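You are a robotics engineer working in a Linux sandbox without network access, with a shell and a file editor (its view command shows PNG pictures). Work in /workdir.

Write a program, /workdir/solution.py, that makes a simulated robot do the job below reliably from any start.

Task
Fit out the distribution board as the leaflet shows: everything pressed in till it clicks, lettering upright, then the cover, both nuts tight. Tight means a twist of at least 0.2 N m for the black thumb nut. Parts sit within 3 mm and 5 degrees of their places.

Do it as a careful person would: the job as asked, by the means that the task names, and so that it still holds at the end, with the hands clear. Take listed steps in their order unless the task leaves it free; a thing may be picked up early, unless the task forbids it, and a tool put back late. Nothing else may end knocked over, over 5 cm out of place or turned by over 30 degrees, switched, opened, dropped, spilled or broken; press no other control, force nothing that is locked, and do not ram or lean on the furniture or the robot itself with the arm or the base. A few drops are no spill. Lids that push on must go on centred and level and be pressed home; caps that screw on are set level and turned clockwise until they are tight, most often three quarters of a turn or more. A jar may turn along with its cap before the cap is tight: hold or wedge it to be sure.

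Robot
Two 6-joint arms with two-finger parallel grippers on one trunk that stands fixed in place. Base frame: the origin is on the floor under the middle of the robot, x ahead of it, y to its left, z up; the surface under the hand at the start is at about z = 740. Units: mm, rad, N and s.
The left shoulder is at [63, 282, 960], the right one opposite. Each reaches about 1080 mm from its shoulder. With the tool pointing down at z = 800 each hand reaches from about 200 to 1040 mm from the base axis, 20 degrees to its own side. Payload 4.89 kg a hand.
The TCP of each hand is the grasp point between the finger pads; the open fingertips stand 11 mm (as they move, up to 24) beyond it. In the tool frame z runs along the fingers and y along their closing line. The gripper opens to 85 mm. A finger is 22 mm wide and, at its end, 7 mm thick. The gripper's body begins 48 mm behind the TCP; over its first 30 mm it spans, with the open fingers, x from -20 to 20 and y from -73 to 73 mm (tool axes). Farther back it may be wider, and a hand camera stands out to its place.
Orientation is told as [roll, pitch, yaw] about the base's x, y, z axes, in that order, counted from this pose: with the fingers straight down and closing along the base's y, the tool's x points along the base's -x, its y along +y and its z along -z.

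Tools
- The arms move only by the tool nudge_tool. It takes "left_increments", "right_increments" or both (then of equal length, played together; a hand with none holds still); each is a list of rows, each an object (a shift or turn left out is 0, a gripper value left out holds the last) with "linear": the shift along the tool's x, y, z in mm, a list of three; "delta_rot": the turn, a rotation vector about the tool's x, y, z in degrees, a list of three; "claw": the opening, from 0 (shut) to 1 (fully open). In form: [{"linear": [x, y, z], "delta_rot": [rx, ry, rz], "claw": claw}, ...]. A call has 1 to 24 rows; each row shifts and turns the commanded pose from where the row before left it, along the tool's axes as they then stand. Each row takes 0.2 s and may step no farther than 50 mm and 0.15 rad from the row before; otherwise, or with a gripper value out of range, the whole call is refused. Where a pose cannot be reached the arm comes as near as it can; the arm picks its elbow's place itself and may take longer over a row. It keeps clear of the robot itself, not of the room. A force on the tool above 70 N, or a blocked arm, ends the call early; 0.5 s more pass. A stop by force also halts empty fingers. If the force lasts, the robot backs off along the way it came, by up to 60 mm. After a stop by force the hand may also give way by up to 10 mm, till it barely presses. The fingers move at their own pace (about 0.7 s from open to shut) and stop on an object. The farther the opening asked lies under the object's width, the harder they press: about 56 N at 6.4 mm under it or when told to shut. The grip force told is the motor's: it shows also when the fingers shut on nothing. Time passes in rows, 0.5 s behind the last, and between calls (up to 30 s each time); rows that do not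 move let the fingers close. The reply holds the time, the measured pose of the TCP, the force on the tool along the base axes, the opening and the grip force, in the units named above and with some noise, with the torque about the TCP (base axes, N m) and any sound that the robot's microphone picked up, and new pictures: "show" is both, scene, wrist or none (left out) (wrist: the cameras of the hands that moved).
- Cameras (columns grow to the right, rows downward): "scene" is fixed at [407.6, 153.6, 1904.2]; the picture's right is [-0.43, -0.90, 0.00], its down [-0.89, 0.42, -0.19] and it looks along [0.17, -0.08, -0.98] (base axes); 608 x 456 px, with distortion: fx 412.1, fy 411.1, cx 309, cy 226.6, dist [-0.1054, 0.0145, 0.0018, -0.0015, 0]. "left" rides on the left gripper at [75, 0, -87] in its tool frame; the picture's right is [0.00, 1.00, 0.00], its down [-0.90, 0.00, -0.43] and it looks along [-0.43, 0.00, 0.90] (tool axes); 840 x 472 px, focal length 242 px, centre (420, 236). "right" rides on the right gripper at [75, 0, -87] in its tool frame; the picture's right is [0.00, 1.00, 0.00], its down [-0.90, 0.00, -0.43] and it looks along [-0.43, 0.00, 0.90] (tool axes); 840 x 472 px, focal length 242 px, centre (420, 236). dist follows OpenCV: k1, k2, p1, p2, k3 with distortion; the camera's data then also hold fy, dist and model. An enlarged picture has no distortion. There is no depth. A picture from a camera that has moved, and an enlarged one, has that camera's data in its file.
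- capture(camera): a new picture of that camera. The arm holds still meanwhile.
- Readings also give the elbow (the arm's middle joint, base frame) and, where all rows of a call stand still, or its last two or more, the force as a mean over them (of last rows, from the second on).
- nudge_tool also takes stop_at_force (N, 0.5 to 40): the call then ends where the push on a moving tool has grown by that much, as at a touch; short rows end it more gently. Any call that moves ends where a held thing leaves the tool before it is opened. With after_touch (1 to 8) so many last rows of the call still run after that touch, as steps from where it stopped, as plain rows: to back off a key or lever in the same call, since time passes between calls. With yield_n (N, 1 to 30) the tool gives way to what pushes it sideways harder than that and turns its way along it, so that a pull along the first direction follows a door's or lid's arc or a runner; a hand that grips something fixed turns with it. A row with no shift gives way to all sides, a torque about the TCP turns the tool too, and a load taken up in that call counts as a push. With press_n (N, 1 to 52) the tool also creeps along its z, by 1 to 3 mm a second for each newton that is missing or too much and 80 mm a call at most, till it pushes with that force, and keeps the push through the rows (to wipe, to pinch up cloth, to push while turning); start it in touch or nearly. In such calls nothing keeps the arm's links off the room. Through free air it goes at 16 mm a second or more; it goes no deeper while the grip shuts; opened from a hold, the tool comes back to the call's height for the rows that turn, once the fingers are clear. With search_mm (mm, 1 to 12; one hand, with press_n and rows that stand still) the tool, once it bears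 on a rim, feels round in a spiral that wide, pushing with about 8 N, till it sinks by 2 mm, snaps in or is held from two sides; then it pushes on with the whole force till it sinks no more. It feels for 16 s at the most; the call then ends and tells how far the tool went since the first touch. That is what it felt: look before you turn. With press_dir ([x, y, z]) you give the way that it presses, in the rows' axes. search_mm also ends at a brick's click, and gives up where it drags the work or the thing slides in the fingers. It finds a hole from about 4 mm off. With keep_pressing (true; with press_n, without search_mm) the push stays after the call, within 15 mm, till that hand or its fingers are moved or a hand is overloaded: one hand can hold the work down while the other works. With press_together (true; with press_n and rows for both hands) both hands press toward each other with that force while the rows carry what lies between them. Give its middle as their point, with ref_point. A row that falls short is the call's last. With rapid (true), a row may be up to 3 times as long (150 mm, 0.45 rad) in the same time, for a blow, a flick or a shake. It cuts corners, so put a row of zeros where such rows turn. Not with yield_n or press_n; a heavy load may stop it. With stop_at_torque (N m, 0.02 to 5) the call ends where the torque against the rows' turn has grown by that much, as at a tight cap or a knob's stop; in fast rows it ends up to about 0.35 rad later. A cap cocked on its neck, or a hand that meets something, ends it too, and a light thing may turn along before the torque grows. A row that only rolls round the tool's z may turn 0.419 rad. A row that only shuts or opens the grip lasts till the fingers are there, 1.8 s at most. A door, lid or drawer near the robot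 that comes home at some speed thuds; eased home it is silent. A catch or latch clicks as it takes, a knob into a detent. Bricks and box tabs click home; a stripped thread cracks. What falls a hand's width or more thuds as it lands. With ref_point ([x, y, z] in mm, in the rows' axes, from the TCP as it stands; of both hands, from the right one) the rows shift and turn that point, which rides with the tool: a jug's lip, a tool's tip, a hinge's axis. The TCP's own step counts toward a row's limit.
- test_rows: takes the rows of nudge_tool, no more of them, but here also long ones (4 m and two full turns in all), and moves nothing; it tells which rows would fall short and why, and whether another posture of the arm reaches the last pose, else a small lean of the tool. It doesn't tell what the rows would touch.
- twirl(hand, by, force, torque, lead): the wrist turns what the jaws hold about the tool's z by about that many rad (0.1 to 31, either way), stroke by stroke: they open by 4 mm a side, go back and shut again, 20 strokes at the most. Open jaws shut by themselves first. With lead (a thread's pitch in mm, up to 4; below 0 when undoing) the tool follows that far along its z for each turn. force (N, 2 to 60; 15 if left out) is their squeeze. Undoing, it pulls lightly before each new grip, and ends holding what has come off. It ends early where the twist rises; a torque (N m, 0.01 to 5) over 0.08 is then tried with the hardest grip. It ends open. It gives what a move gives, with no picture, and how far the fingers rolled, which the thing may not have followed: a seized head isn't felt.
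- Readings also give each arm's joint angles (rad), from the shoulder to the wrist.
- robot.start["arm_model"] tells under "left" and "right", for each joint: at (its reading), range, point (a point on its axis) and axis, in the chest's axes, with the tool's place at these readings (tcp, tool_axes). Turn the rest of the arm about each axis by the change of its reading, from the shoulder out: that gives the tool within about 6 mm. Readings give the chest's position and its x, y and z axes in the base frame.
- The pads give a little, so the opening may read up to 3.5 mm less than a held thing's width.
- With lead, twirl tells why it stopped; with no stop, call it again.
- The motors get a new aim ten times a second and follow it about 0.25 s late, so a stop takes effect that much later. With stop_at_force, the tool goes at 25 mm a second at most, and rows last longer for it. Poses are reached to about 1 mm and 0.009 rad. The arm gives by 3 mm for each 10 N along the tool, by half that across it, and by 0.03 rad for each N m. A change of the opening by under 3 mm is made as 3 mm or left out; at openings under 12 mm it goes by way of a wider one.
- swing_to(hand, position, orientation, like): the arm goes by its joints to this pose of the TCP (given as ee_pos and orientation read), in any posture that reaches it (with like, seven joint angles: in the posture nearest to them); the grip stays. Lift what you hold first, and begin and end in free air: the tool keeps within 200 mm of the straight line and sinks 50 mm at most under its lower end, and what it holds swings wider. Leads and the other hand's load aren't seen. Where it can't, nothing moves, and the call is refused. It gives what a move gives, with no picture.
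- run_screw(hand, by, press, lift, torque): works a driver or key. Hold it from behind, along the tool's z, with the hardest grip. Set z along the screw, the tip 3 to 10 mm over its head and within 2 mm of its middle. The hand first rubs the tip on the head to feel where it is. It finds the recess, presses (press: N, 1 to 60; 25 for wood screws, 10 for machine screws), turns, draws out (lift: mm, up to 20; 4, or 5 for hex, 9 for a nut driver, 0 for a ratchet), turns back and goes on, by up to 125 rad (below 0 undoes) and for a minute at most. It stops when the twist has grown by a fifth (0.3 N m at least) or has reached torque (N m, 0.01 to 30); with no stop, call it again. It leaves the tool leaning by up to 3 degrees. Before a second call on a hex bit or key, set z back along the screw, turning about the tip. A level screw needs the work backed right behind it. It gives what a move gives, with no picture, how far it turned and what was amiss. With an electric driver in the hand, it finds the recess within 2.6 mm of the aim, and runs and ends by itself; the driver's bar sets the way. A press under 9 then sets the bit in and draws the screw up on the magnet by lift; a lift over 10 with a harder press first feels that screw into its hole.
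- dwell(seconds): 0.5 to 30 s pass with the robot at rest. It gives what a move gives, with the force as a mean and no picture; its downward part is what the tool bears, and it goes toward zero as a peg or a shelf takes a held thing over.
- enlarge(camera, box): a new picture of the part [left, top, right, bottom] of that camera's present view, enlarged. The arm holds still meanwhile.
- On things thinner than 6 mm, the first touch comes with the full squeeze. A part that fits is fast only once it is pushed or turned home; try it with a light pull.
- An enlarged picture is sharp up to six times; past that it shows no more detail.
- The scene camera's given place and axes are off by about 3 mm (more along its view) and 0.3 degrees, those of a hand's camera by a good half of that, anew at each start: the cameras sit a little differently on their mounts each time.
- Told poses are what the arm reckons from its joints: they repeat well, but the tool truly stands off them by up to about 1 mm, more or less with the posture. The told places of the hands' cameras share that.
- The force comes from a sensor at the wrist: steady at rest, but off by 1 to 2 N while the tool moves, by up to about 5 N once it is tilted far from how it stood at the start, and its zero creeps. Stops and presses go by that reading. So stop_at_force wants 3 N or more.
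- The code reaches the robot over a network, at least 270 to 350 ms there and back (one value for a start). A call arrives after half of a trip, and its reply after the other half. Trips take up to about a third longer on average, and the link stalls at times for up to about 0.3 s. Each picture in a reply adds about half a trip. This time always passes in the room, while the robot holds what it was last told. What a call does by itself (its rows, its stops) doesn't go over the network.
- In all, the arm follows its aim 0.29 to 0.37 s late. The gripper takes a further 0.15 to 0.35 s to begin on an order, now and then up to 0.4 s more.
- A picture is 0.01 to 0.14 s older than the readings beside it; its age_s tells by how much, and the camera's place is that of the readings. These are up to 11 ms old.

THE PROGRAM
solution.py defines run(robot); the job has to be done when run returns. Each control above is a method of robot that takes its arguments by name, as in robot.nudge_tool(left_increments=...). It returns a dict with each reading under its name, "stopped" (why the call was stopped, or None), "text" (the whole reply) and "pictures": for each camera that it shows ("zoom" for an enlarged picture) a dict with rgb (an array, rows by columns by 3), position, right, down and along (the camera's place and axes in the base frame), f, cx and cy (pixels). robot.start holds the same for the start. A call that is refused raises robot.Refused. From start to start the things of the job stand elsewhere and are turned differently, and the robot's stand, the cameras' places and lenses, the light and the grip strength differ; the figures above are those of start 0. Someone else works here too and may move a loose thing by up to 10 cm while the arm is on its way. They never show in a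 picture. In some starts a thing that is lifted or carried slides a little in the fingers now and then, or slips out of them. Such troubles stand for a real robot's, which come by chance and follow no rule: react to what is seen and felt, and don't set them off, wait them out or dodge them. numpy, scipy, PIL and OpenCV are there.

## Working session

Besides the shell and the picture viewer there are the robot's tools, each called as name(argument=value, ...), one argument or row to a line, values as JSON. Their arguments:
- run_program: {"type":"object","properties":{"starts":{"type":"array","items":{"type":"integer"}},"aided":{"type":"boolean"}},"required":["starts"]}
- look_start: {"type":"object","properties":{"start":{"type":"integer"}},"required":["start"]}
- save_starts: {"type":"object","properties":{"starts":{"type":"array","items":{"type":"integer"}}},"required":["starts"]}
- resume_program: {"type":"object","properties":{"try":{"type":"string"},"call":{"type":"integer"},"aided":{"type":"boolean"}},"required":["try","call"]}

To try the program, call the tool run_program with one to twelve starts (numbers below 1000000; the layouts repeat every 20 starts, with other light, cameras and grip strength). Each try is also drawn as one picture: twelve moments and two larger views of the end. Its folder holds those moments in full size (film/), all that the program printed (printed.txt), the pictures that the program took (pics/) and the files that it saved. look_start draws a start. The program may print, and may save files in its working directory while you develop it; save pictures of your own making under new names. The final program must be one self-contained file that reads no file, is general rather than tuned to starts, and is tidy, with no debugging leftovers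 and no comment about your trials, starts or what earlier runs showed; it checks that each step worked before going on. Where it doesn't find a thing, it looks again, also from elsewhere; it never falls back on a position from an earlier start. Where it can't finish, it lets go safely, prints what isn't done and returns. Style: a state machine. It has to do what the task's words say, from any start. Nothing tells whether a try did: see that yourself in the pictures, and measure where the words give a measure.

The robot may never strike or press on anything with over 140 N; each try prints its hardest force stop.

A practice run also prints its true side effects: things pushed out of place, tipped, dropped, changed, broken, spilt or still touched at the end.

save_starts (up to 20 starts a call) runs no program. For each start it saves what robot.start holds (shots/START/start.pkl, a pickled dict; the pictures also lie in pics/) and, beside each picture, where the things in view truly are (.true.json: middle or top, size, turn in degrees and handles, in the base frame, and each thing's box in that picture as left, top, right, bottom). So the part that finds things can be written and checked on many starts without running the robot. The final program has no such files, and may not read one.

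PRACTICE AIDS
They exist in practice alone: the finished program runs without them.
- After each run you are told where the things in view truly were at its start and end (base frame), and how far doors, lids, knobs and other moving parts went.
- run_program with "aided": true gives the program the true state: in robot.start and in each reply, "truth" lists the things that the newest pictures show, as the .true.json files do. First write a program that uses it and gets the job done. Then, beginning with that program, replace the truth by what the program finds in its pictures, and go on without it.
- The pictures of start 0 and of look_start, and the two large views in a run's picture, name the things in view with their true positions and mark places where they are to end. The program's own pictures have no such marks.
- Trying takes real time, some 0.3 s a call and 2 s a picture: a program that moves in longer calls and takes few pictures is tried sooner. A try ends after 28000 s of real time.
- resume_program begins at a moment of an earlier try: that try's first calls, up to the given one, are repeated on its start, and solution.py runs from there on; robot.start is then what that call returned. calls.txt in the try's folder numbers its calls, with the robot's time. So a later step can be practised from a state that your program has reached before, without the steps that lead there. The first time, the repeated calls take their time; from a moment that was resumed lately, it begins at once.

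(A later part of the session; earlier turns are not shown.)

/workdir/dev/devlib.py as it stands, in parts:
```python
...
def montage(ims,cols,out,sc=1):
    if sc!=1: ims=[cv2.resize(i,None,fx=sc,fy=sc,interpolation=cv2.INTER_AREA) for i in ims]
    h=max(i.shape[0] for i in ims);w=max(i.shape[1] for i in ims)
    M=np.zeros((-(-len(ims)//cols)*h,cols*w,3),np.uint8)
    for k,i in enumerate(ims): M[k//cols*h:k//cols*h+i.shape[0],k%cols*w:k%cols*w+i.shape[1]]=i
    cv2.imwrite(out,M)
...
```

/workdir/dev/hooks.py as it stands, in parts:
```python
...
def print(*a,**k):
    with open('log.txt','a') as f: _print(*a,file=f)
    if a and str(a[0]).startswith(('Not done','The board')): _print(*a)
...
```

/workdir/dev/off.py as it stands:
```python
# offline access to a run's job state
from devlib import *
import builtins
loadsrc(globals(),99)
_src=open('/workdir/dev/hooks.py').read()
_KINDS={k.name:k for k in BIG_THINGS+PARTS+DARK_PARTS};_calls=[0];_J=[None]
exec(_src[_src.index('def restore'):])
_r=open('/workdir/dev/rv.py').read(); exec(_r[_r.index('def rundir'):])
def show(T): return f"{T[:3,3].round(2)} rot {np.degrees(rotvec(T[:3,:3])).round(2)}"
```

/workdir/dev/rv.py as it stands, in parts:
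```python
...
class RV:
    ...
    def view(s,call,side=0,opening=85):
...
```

View /workdir/pics/m.jpg

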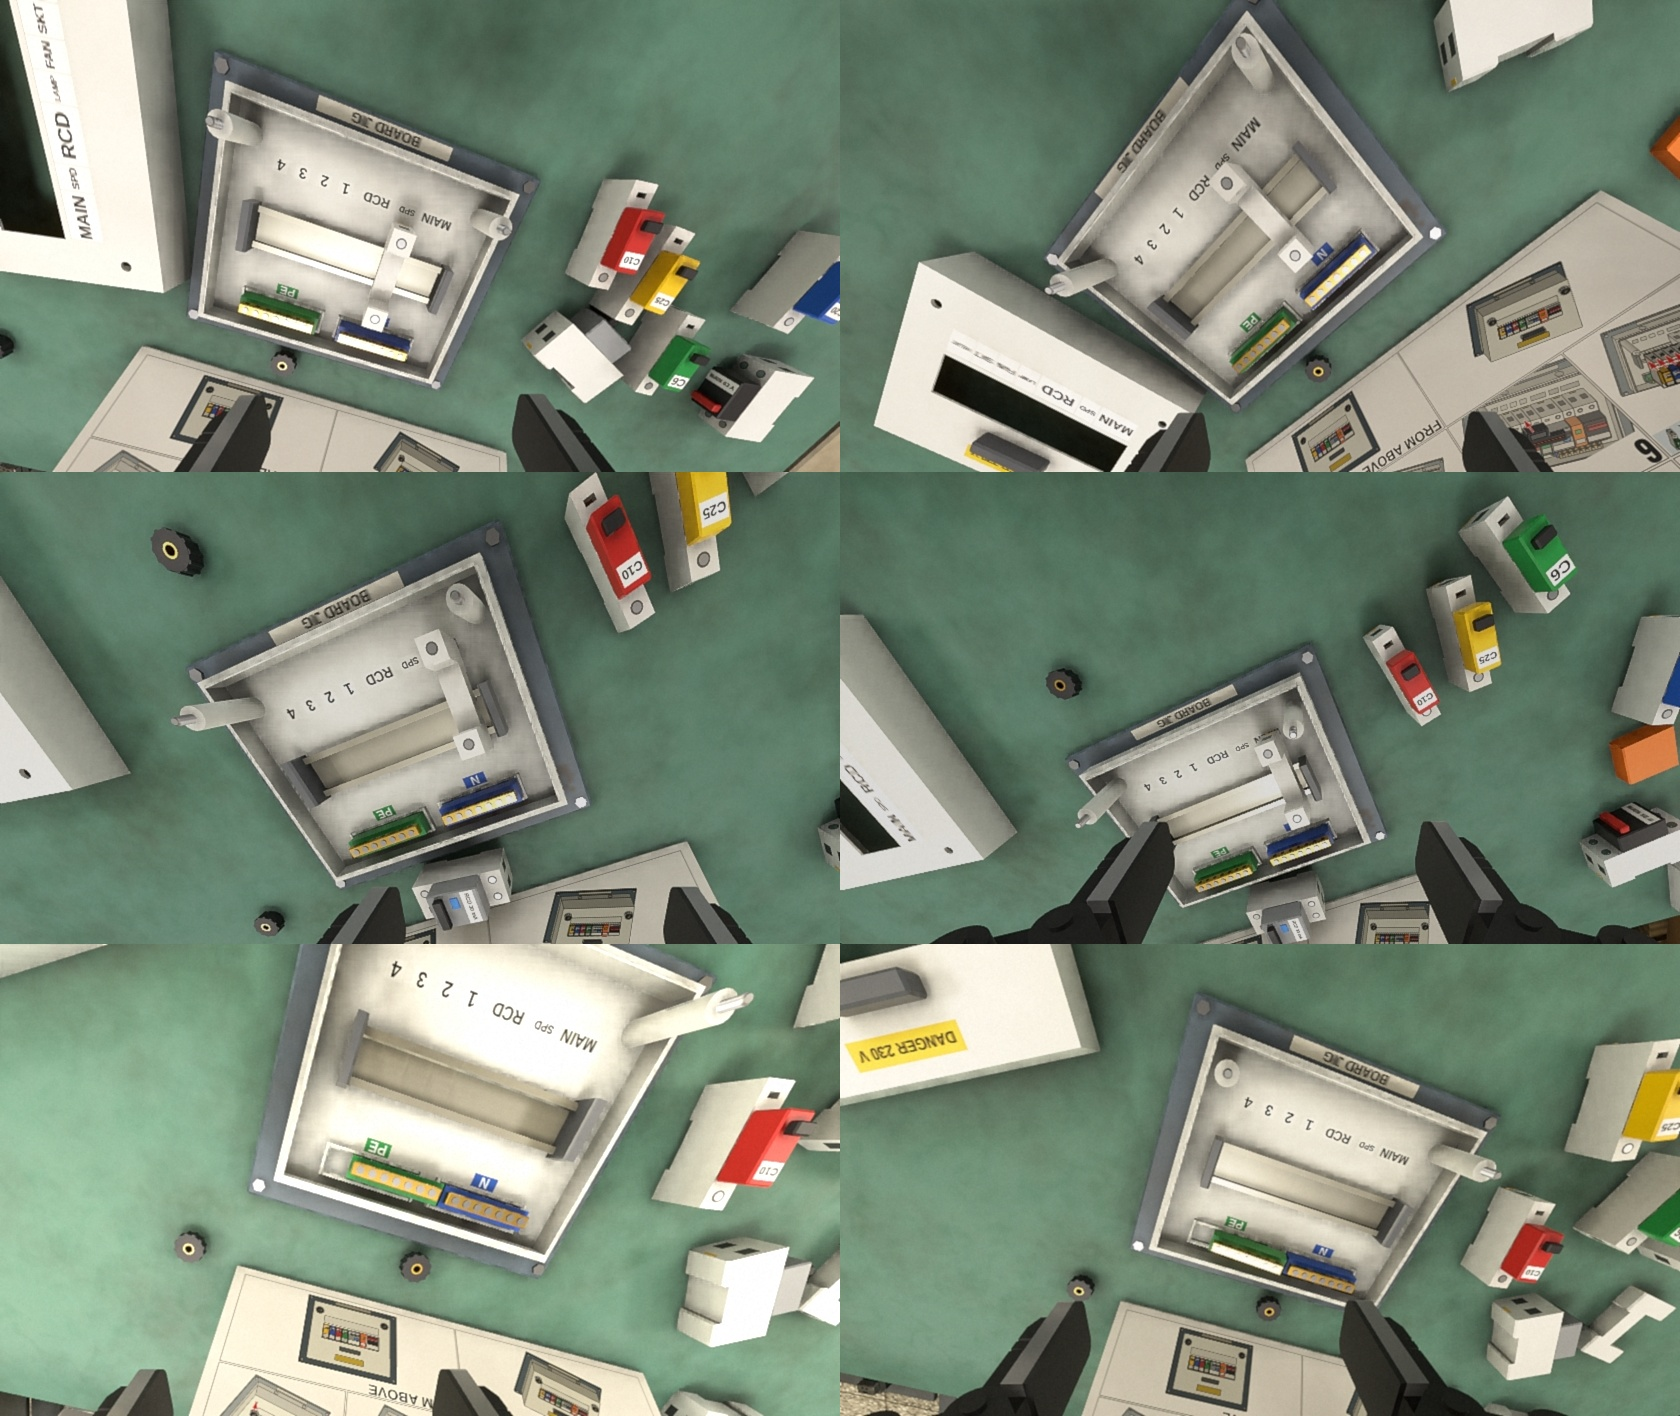

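```bash
cd /workdir/dev; export OMP_NUM_THREADS=1 OPENBLAS_NUM_THREADS=1; grep -h -A0 "testdrop \[cover" ../runs/014*/log.txt; grep -h "verify.*r47" ../runs/014*/log.txt | awk '{print $6}' | tr '\n' ' '; cat > t.py <<'E'
exec(open('off.py').read())
ims=[]
for run,a in (('014_start27',656),('014_start28',618),('014_start31',692),('014_start34',602)):
    rv=RV(run);cs=[c for c in rv.calls if a<c][:2];print(cs);ims+=[cv2.resize(rv.view(c).rgb[:,:,::-1],None,fx=.8,fy=.8) for c in cs]
montage(ims,2,'../pics/m.jpg')
E
python3 t.py
```

```text
== testdrop [cover] t=0 call=652 real=0 back 56 at [ 54.88 -12.15 128.45] rot [-0.08  0.06 -0.24]
--
== testdrop [cover] t=0 call=614 real=0 back 0 at [ -0.18   0.41 102.85] rot [-0.06 -0.14  0.01]
--
== testdrop [cover] t=0 call=688 real=0 back 100 at [ 93.16 -38.92 128.1 ] rot [-0.14  0.02 -0.08]
0.98 0.81 0.99 0.99 0.91 0.80 0.94 0.95 0.99 0.99 0.95 0.80 0.98 0.97 0.94 0.78 0.95 0.96 0.96 0.96 0.93 0.76 1.00 0.40 0.96 0.81 0.93 0.94 [659, 661]
[622, 626]
[695, 697]
[605, 607]
```

View /workdir/pics/m.jpg

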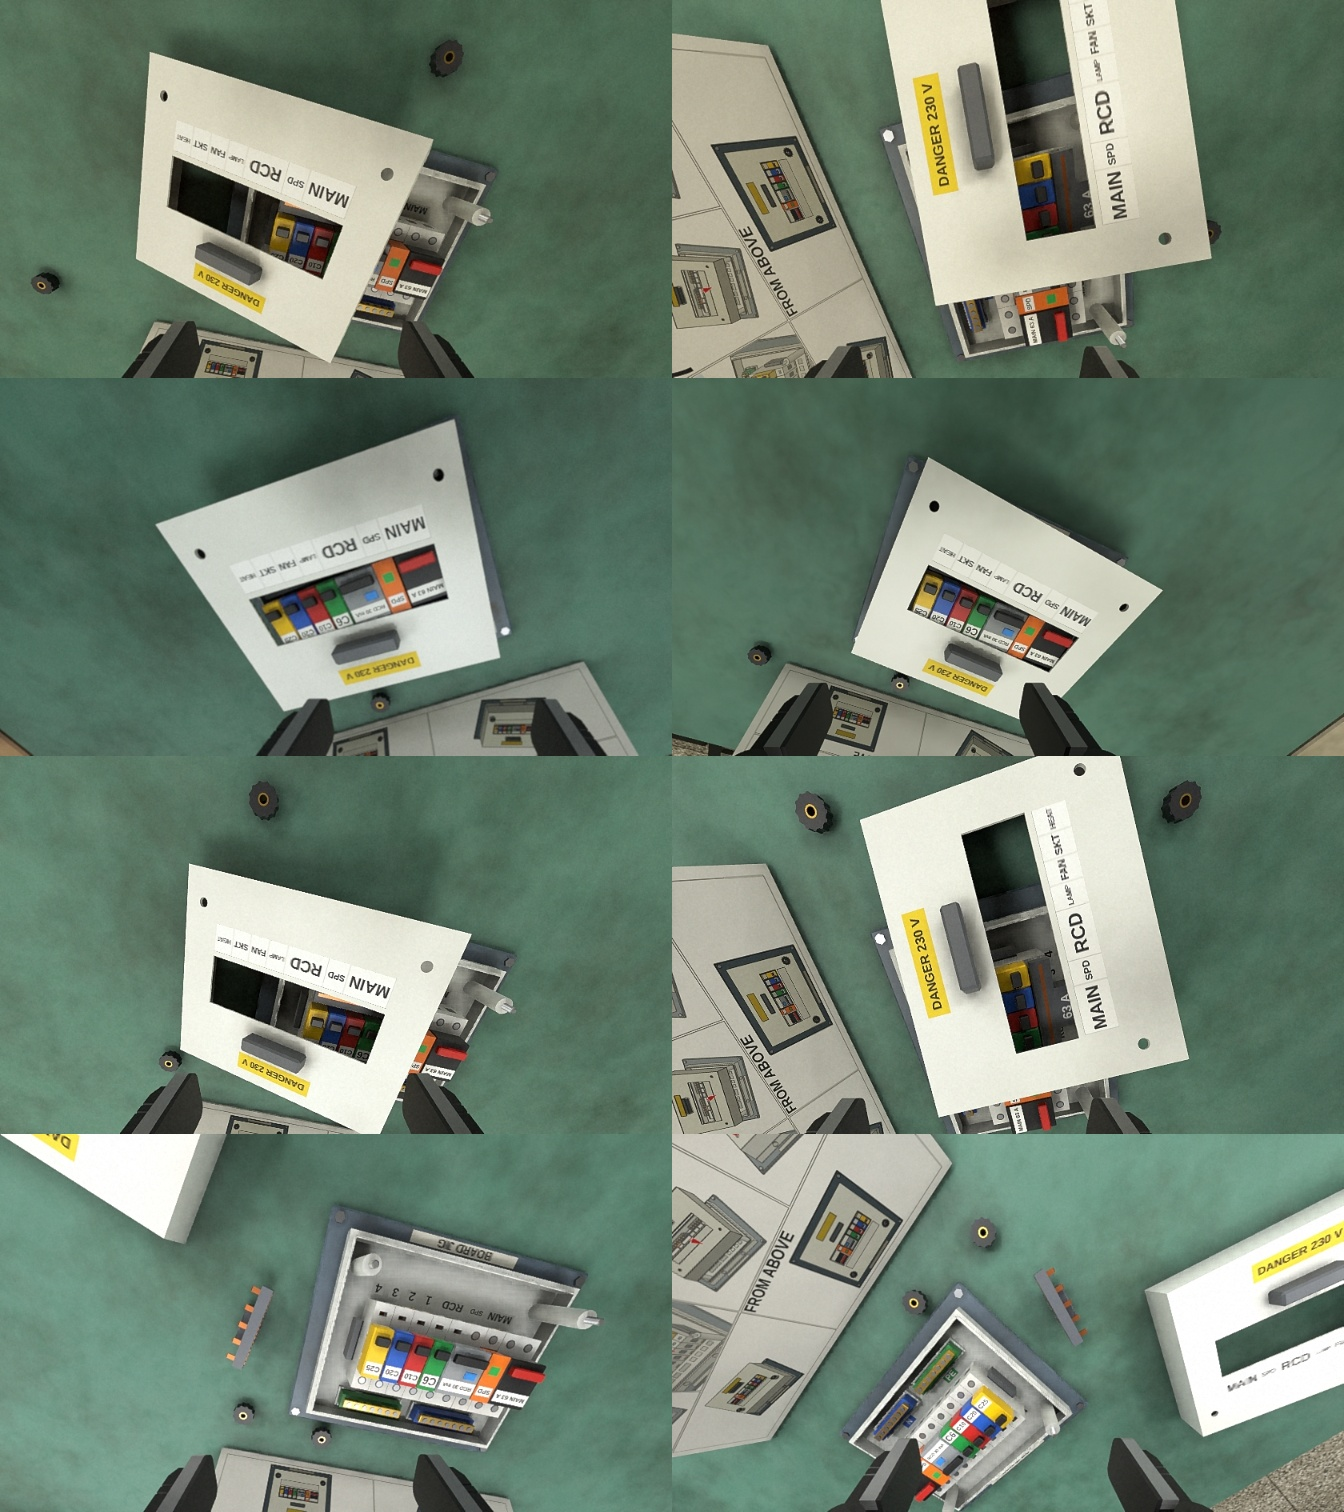

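```bash
cd /workdir; wc -l src/* ; cat dev/build.sh; cat src/35_find*
```

```text
   115 src/10_geometry.py
   147 src/20_shapes.py
   187 src/25_parts.py
   175 src/30_view.py
   365 src/35_find.py
   254 src/40_arm.py
    63 src/45_room.py
   303 src/50_plan.py
    48 src/55_leaflet.py
   534 src/60_job.py
  2191 total
#!/bin/bash
# usage: build.sh upto [extra files]
cd /workdir; up=$1; shift
: > solution.py
for f in src/[0-9]*.py; do n=$(basename $f | cut -c1-2); [ $n -le $up ] && cat $f >> solution.py; done
for f in "$@"; do cat $f >> solution.py; done
python3 -m py_compile solution.py && wc -l solution.py


# ------------------------------------------------------------ finding things

# For each colour, measured against the mat's: the two ends of its run in (log red/green, log blue/green),
# the spread about that run, its log brightness on top and at a side, and what a match is worth.
PALETTE = {
    MAT: ((-0.03, -0.01), (0.06, 0.02), 0.04, (-0.9, 0.4), (-0.9, 0.4), 0.0),
    WHITE: ((0.25, 0.07), (0.27, 0.20), 0.06, (0.25, 2.0), (-0.45, 0.9), 1.4),
    GREY: ((0.26, 0.08), (0.28, 0.18), 0.06, (-0.3, 0.55), (-0.8, 0.15), 1.8),
    BLACK: ((0.2, 0.06), (0.31, 0.14), 0.07, (-4.0, 0.5), (-4.0, -0.35), 1.8),
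    SLATE: ((0.23, 0.10), (0.14, 0.32), 0.06, (-0.9, 0.3), (-2.0, -0.2), 1.8),
    BLUE: ((0.08, 0.52), (-0.5, 0.85), 0.13, (-1.0, 0.8), (-2.0, 0.4), 3.5),
    GREEN: ((-0.2, -0.28), (-1.2, -0.75), 0.09, (-1.0, 0.7), (-2.0, 0.3), 3.5),
    RED: ((0.8, 0.1), (2.0, -0.1), 0.15, (-1.2, 0.7), (-2.0, 0.3), 3.5),
    YELLOW: ((0.33, -0.4), (0.55, -3.0), 0.11, (-0.8, 0.9), (-1.6, 0.5), 3.5),
    ORANGE: ((0.58, -0.15), (1.15, -1.3), 0.11, (-0.6, 0.8), (-1.6, 0.4), 3.5),
    METAL: ((0.28, 0.1), (0.5, -0.8), 0.15, (-3.0, 2.0), (-3.0, 2.0), 1.2),
}
WORTH = np.array([PALETTE[colour][5] for colour in range(len(PALETTE))], np.float32)
TABLE = 740.0
TABLE_TOP = block(corners((0, 1600), 1200, (TABLE - 100, TABLE)))
FAR = 350.0
WORK_AREA = np.array([(250.0, -650.0), (1200.0, 650.0)])


def mat_colour(rgb):
    """The mean log colour of the mat, which stands in for a white balance."""
    logs = np.log(rgb[::4, ::4].reshape(-1, 3) + 4.0)
    red, blue = logs[:, 0] - logs[:, 1], logs[:, 2] - logs[:, 1]
    for spread, middle in ((0.17, (-0.3, -0.17)), (0.06, None)):
        middle = middle or (np.median(red[like]), np.median(blue[like]))
        like = (np.abs(red - middle[0]) < spread) & (np.abs(blue - middle[1]) < spread)
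        if like.sum() < 30:
            return np.log((102, 134, 111))
    return np.median(logs[like], axis=0)


def colour_matches(rgb, mat):
    """How well each pixel matches each colour: an array of colour, side or top, row, column."""
    logs = np.log(rgb.astype(np.float32) + 4) - mat.astype(np.float32)
    chroma, bright = logs[..., ::2] - logs[..., 1:2], logs.mean(-1)
    grain = 0.02 * np.exp(-2 * bright.clip(-1.2, 1))
    matches = []
    for first, last, spread, top, side, _ in PALETTE.values():
        first, run = np.float32(first), np.float32(last) - np.float32(first)
        along = np.clip((chroma - first) @ run / (run @ run), 0, 1)
        hue = np.exp(-0.5 * ((chroma - first - along[..., None] * run) ** 2).sum(-1) / (spread ** 2 + grain ** 2))
        matches.append([hue * np.clip(0.5 + np.minimum(bright - low, high - bright) / 0.3, 0, 1)
                        for low, high in (side, top)])
    return np.array(matches, np.float16)


class Evidence:
    """What a view says about things that are not yet known, at half its resolution."""

    def __init__(self, view, known=()):
        self.view = view
        half = cv2.resize(view.rgb, None, fx=0.5, fy=0.5, interpolation=cv2.INTER_AREA)
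        self.height, self.width = half.shape[:2]
        self.matches = colour_matches(half, mat_colour(view.rgb)).reshape(2 * len(PALETTE), -1)
        self.explained = self.matches[MAT].astype(np.float32)
        self.depth = np.full((self.height, self.width), np.inf, np.float32)
        self.depth[[0, -1]] = self.depth[:, [0, -1]] = 0
        self.depth = self.depth.ravel()
        lens = np.array([[view.f, 0, view.middle[0] + 0.5], [0, view.f, view.middle[1] + 0.5], [0, 0, 2]]) / 2
        self.projection = lens @ inverse(view.camera)[:3]
        for shape, T in view.hidden + list(known):
            self.add(shape, T)

    def add(self, shape, T):
        """Takes note of a known thing: it explains the pixels it covers, and hides what lies behind."""
        outer = self.view.project(carry(T, shape.points)) / 2
        low, high = np.maximum(outer.min(0), 0).astype(int), np.minimum(outer.max(0) + 2, (self.width, self.height))
        columns, rows = (a.ravel() for a in np.meshgrid(*map(np.arange, low, high.astype(int))))
        rays = self.view.rays(np.column_stack([columns, rows]) * 2 + 0.5)
        reach, colour, normal = shape.cast(T, self.view.eye, rays)
        depth, index = reach * (rays @ self.view.camera[:3, 2]), rows * self.width + columns
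        front = depth < self.depth[index]
        self.depth[index[front]] = depth[front]
        self.explained[index[front]] = self.matches[2 * colour[front] + (normal[front, 2] > 0.7), index[front]]

    def lookup(self, poses, points):
        """For each pose and point: its pixel, its depth, and whether nothing known hides it."""
        points = np.vstack([points.T, np.ones(len(points))]).astype(np.float32)
        u, v, depth = (self.projection @ poses).astype(np.float32).swapaxes(0, 1) @ points
        depth = np.maximum(depth, 1)
        index = (np.clip(v / depth, 0, self.height - 1).astype(np.int32) * self.width
                 + np.clip(u / depth, 0, self.width - 1).astype(np.int32))
        return index, depth, (depth < self.depth.take(index) + 2) & (depth > 20)

    def at(self, points):
        """The pixels of these points of the room, and whether nothing known hides them."""
        index, _, shown = self.lookup(np.eye(4)[None], points)
        return index[0], shown[0]

    def weigh(self, faces, poses):
        """For each pose of these face points: the sum of the odds for it, and the area in view."""
        points, normals, colours, areas = faces
        index, depth, shown = self.lookup(poses, points)
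        eye = ((self.view.eye - poses[:, :3, 3])[:, None] @ poses[:, :3, :3])[:, 0]
        facing = ((eye @ normals.T - (points * normals).sum(1)) * areas).astype(np.float32)
        weight = np.maximum(facing, 0) * shown * FAR ** 2 / (depth * depth * depth)
        layers = 2 * colours + (poses[:, 2, :3] @ normals.T > 0.7)
        match, explained = self.matches.take(index + layers * len(self.depth)).astype(np.float32), self.explained.take(index)
        odds = WORTH[colours] * match * (1 - explained) - (1 - match) * (0.7 + 1.5 * explained)
        return (odds * weight).sum(1), weight.sum(1)


def weigh(faces, poses, evidence):
    """For each pose: the odds for it and its area in view, summed over the views."""
    return np.hstack([sum((np.array(e.weigh(faces, some)) for e in evidence), np.zeros((2, len(some))))
                      for some in batches(np.reshape(poses, (-1, 4, 4)), 100000 // len(faces[0]))])


def in_sight(evidence, shape, T):
    return [e for e in evidence if e.at(carry(T, shape.faces[0]))[1].mean() > 0.15]


def spun(T, pivot, places, yaws):
    """T turned about the upright through pivot by each yaw, with the pivot brought to each place."""
    turns = np.array([pose(R=turn(Z, yaw)) @ shifted(T, -pivot) for yaw in yaws])
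    poses = np.repeat(turns[None], len(places), axis=0)
    poses[..., :3, 3] += places[:, None]
    return poses.reshape(-1, 4, 4)


def climb(shape, T, evidence, step):
    """Shifts and turns a pose on the table to where the colours match best."""
    moves = np.array(list(itertools.product((0, -1, 1), (0, -1, 1), (0,))))
    for _ in range(14):
        pivot, yaw = carry(T, shape.centre), np.degrees(1.3 * step / shape.radius)
        poses = spun(T, pivot, pivot + step * moves, (0, -yaw, yaw))
        odds = weigh(shape.faces, poses, evidence)[0]
        T = poses[odds.argmax()]
        step /= 2 if odds.argmax() == 0 else 1
        if step < 0.6:
            break
    return odds.max(), T


def grid(area, step, z):
    return np.array(np.meshgrid(*map(np.arange, *area, (step, step)), z)).reshape(3, -1).T


def mat_outline(evidence):
    """The corners of the rectangle that the mat covers."""
    points = grid(WORK_AREA, 5, TABLE)
    mat = np.zeros(len(points))
    for e in evidence:
        index, shown = e.at(points)
        mat = np.maximum(mat, e.matches[MAT, index] * shown)
    mat = cv2.morphologyEx(np.uint8(mat > 0.5).reshape(len(np.unique(points[:, 1])), -1), cv2.MORPH_OPEN, np.ones((4, 4)))
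    _, labels, stats, _ = cv2.connectedComponentsWithStats(mat)
    inside = points[np.isin(labels, 1 + np.nonzero(stats[1:, cv2.CC_STAT_AREA] > 400)[0]).ravel(), :2]
    return np.array([inside.min(0) + 20, inside.max(0) - 20]) if len(inside) else WORK_AREA


def likely_places(shape, rest, evidence, taken, area, floor):
    """A telling point on top of a thing that stands in this way, and the places where its colour shows."""
    points, normals, colours, areas = shape.faces
    rise = normals @ rest[2, :3]
    on_top = rise > min(0.7, 0.9 * rise.max())
    colour = np.bincount(colours[on_top], (WORTH[colours] * areas)[on_top]).argmax()
    tell = np.nonzero(on_top & (colours == colour))[0]
    heights = points[tell] @ rest[2, :3]
    anchor = tell[(np.linalg.norm(points[tell] - points[tell].mean(0), axis=1) + 2 * heights).argmin()]
    pivot = carry(rest, points[anchor])
    places = grid(area, np.clip(shape.radius / 12, 2.5, 14), floor + pivot[2])
    best, empty = np.zeros(len(places)), np.zeros(len(places))
    for e in evidence:
        index, shown = e.at(places)
        best = np.maximum(best, e.matches[2 * colour + (rise[anchor] > 0.7), index] * (1 - e.explained[index]) * shown)
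        empty = np.maximum(empty, e.matches[MAT, index] * shown)
    places = places[(best > 0.4) & (empty < 0.6)]
    plumb = block([(0, 0, 1 - pivot[2]), (0, 0, 0)])
    return pivot, places[plumb.at(spun(np.eye(4), 0 * Z, places, [0])).gaps(taken, 1) > 0]


def some_faces(shape, count, chance):
    """A few of the face points, drawn by their area and this chance, that stand for them all."""
    points, normals, colours, areas = shape.faces
    ladder = np.cumsum(areas * chance)
    few = np.searchsorted(ladder, (np.arange(count) + 0.5) / count * ladder[-1])
    return points[few], normals[few], colours[few], ladder[-1] / count / chance[few]


def core_of(shape):
    return block(shape.centre + 0.7 * (shape.points - shape.centre))


def resting_guesses(shape, rest, evidence, taken, area, floor):
    """The likeliest poses of a thing that stands in this way within the area, with their odds."""
    pivot, places = likely_places(shape, rest, evidence, taken, area, floor)
    if not len(places):
        return []
    chance = np.clip(shape.faces[1] @ rest[2, :3] + 0.5, 0, 1)
    by_place = spun(rest, pivot, places, np.arange(0, 360, 12)).reshape(len(places), -1, 4, 4)
    for count, yaws in ((24, 4), (150, 1)):
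        faces, poses = some_faces(shape, count, chance), by_place.reshape(-1, 4, 4)
        odds = np.zeros(len(poses))
        for e in evidence:
            seen = e.at(poses[:, :3] @ [*shape.centre, 1])[1] | (shape.radius > 100)
            if seen.any():
                odds[seen] += weigh(faces, poses[seen], [e])[0]
        good = np.nonzero(odds > 0)[0]
        good = good[np.argsort(-odds[good])[:4000]]
        odds[good[core_of(shape).at(poses[good]).gaps(taken, 1) < 0]] = 0
        odds = odds.reshape(len(by_place), -1)
        rows = np.argsort(-odds.max(1))[:400, None]
        by_place, odds = by_place[rows, np.argsort(-odds[rows[:, 0]])[:, :yaws]], odds[rows[:, 0]].max(1)
    found, least, centres = [], max(0, 0.3 * odds.max()), by_place[:, 0, :3] @ [*shape.centre, 1]
    while len(found) < 4 and odds.max() > least:
        T = by_place[odds.argmax(), 0]
        odds[np.linalg.norm(centres - carry(T, shape.centre), axis=1) < max(0.6 * shape.radius, 22)] = 0
        found.append(climb(shape, T, in_sight(evidence, shape, T), np.clip(shape.radius / 24, 1.2, 7)))
    return found


def placed(point, turns, places):
    """Poses with these rotations that bring a point of the shape to these places."""
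    poses = np.tile(np.eye(4), (len(turns), 1, 1))
    poses[:, :3, :3], poses[:, :3, 3] = turns, places - (turns @ np.reshape(point, (-1, 3, 1)))[..., 0]
    return poses


def tumbled_guesses(shape, evidence, taken, area):
    """The likeliest poses of a thing that may lean or lie on others: a swarm of trials, thinned as it climbs."""
    points, _, colours, areas = shape.faces
    draw, spots = np.random.default_rng(0), grid(area, 5, np.arange(TABLE + 3, TABLE + 125, 5))
    signs = np.zeros((len(PALETTE), len(spots)), np.float32)
    for e in evidence:
        index, shown = e.at(spots)
        for colour in set(colours):
            match = e.matches[2 * colour:2 * colour + 2, index].max(0)
            signs[colour] += shown * (match * (1 - e.explained[index]) - e.matches[MAT, index])
    shares = np.bincount(colours, areas * WORTH[colours] ** 2, len(PALETTE))
    swarm = [np.eye(4)[None]]
    for colour in set(colours):
        count, chance = int(40000 * shares[colour] / shares.sum()) + 1, np.maximum(signs[colour], 1e-3, dtype=float) ** 4
        swarm.append(placed(draw.choice(points[colours == colour], count), Rotation.random(count, draw).as_matrix(),
                            draw.choice(spots, count, p=chance / chance.sum())))

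    def plausible(poses):
        gaps = core_of(shape).at(poses).gaps(taken, 60)
        return (gaps > -4) & (gaps < 8 + 0.25 * shape.radius)

    poses = np.vstack(swarm)
    odds = weigh(some_faces(shape, 60, WORTH[colours]), poses, evidence)[0]
    best = np.argsort(-odds)[:5000]
    poses, odds = poses[best], odds[best] * plausible(poses[best])
    for kept, detail, degrees in ((800, 90, 14), (300, 160, 9), (90, 400, 5), (30, 600, 2.5)):
        poses, faces = poses[np.argsort(-odds)[:kept]], some_faces(shape, detail, WORTH[colours])
        for _ in range(5):
            steps = draw.normal(0, np.radians(degrees), (len(poses), 10, 6)) * draw.random((len(poses), 10, 1))
            steps[:, 0] = 0
            trials, steps = np.repeat(poses, 10, axis=0), steps.reshape(-1, 6)
            trials = placed(shape.centre, Rotation.from_rotvec(steps[:, 3:]).as_matrix() @ trials[:, :3, :3],
                            trials[:, :3] @ [*shape.centre, 1] + 0.5 * shape.radius * steps[:, :3])
            odds = weigh(faces, trials, evidence)[0].reshape(-1, 10)
            poses, odds = trials[10 * np.arange(len(poses)) + odds.argmax(1)], odds.max(1)
        odds *= plausible(poses)
    found = []
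    for i in np.argsort(-odds):
        if odds[i] > 0 and all(max(apart(poses[i], T)) > 10 for T in found):
            found.append(poses[i])
    return found


RESTING, TUMBLED = slack((5, 5, 1), (0.4, 0.4, 5)), slack(5, 6)


def best_variant(kind, T, evidence):
    """Of the poses with the same outline, the one whose colours match best."""
    variants = kind.variants(T)
    return variants[np.argmax([weigh(kind.shape.faces, V, evidence)[0, 0] for V in variants])]


def refit(kind, T, *how):
    """The best fit from T and from the guises that are easily taken for it."""
    return max((fit(kind.shape, V, *how) for V in kind.variants(T, kind.guises)), key=Fit.support)


def blocks_of(things):
    return sum((shape.blocks.at(T) for shape, T in things), Blocks())


def bounds_of(things):
    return sum((block(shape.points).at(T) for shape, T in things), Blocks())


def settle(kind, T, evidence, known, prior):
    """Fits a rough pose to the edges in all views, and judges it in each view by itself."""
    views = [e.view for e in in_sight(evidence, kind.shape, T)]
    windows = (16, 8, 4, 2) if kind.shape.radius > 100 else (3.5, 2) if prior is RESTING else (5, 3.5, 2, 1.2)
    T = best_variant(kind, refit(kind, T, views, prior, windows, known).T, evidence)
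    singles = [fit(kind.shape, T, [view], slack(1.2, 0.3), (2,), known) for view in views]
    count = sum(single.count for single in singles)
    return Fit(T, sum(single.quality * single.count for single in singles) / max(count, 1), count)


def off_shadow(shape, T, evidence, known):
    """The best edge fit from all round a rough pose, which a shadow may have drawn aside."""
    views = sorted((e.view for e in in_sight(evidence, shape, T)), key=lambda view: -view.scale(T[:3, 3]))[:2]
    return max((fit(shape, shifted(T, shift), views, RESTING, (3, 2), known) for shift in ring(0, 0, 0, 6, 8)),
               key=Fit.support).T


def offers_for(kind, evidence, known, refused, area, anyhow):
    """Fitted poses that a thing may have: at rest on the table, or, if it may lie anyhow, elsewhere too."""
    def resting(taken, area, floor):
        rough = [guess for rest in kind.rests[:6 if anyhow else 3]
                 for guess in resting_guesses(kind.shape, rest, evidence, taken, area, floor)]
        rough = [T for odds, T in sorted(rough, key=lambda guess: -guess[0])[:6] if odds > 0.3 * max(dict(rough))]
        fits = [settle(kind, T, evidence, known, RESTING) for T in rough]
        if fits and all(found.quality < 0.7 for found in fits):
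            fits += [settle(kind, off_shadow(kind.shape, T, evidence, known), evidence, known, RESTING) for T in rough[:2]]
        return fits

    offers = resting(bounds_of(known + refused), area, TABLE)
    if anyhow and kind.grips and not refused and all(offer.quality < 0.75 for offer in offers):
        tumbled = tumbled_guesses(kind.shape, evidence, TABLE_TOP + blocks_of(known), area)[:8]
        offers += [settle(kind, T, evidence, known, TUMBLED) for T in tumbled]
        for centre in (carry(T, kind.shape.centre) for T in tumbled[:1]):
            floor = centre[2] - min(shape.cast(T, centre, -Z[None])[0][0] for shape, T in known)
            offers += resting(Blocks(), centre[:2] + [[-40], [40]], floor) if floor > TABLE else []
    return offers


def search(kinds, evidence, known, area, anyhow=False, least=0.45):
    """Looks for things of these kinds, the plainest first. Returns (kind, pose) for those that it finds."""
    kinds, known, found, patience = list(kinds), list(known), [], 3
    refused = {kind: [] for kind in kinds}
    while kinds and patience:
        offers = [(kind, offer) for kind in dict.fromkeys(kinds)
                  for offer in offers_for(kind, evidence, known, refused[kind], area, anyhow)]
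        count, left = len(found), offers
        while left := [(kind, offer) for kind, offer in left if kind in kinds and offer.quality > least]:
            odds, seen = np.array([weigh(kind.shape.faces, offer.T, evidence)[:, 0] for kind, offer in left]).T
            best = np.argmax(odds * [offer.quality ** 2 for _, offer in left])
            kind, offer = left.pop(best)
            overlap = -kind.shape.blocks.at(offer.T).gaps(blocks_of(known)).min()
            if odds[best] > 0.3 * seen[best] and overlap < 20 * offer.quality - 6:
                kinds.remove(kind)
                found.append((kind, offer.T))
                known.append((kind.shape, offer.T))
                for e in evidence:
                    e.add(kind.shape, offer.T)
        if len(found) == count:
            patience = patience - 1 if offers else 0
            for kind, offer in offers:
                refused[kind].append((kind.shape, offer.T))
    return found


def mark_shows(view, kind, T, known):
    """Whether the kind's mark shows where it should at the pose T; None if that spot can't be seen."""
    point, normal, colour = kind.mark
    point, normal = carry(T, point), T[:3, :3] @ normal
    pixels = view.project(point + np.vstack([0 * Z, 0.8 * np.eye(3), -0.8 * np.eye(3)]))
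    if (unit(view.eye - point) @ normal < 0.3 or not view.holds(pixels, 3).all()
            or view.cast(view.hidden + known, pixels)[0].min() < np.linalg.norm(view.eye - point)):
        return None
    matches = colour_matches(view.sample(pixels, 0.8), mat_colour(view.rgb))
    return bool(np.median(matches[colour].max(0)) > 0.25)
```

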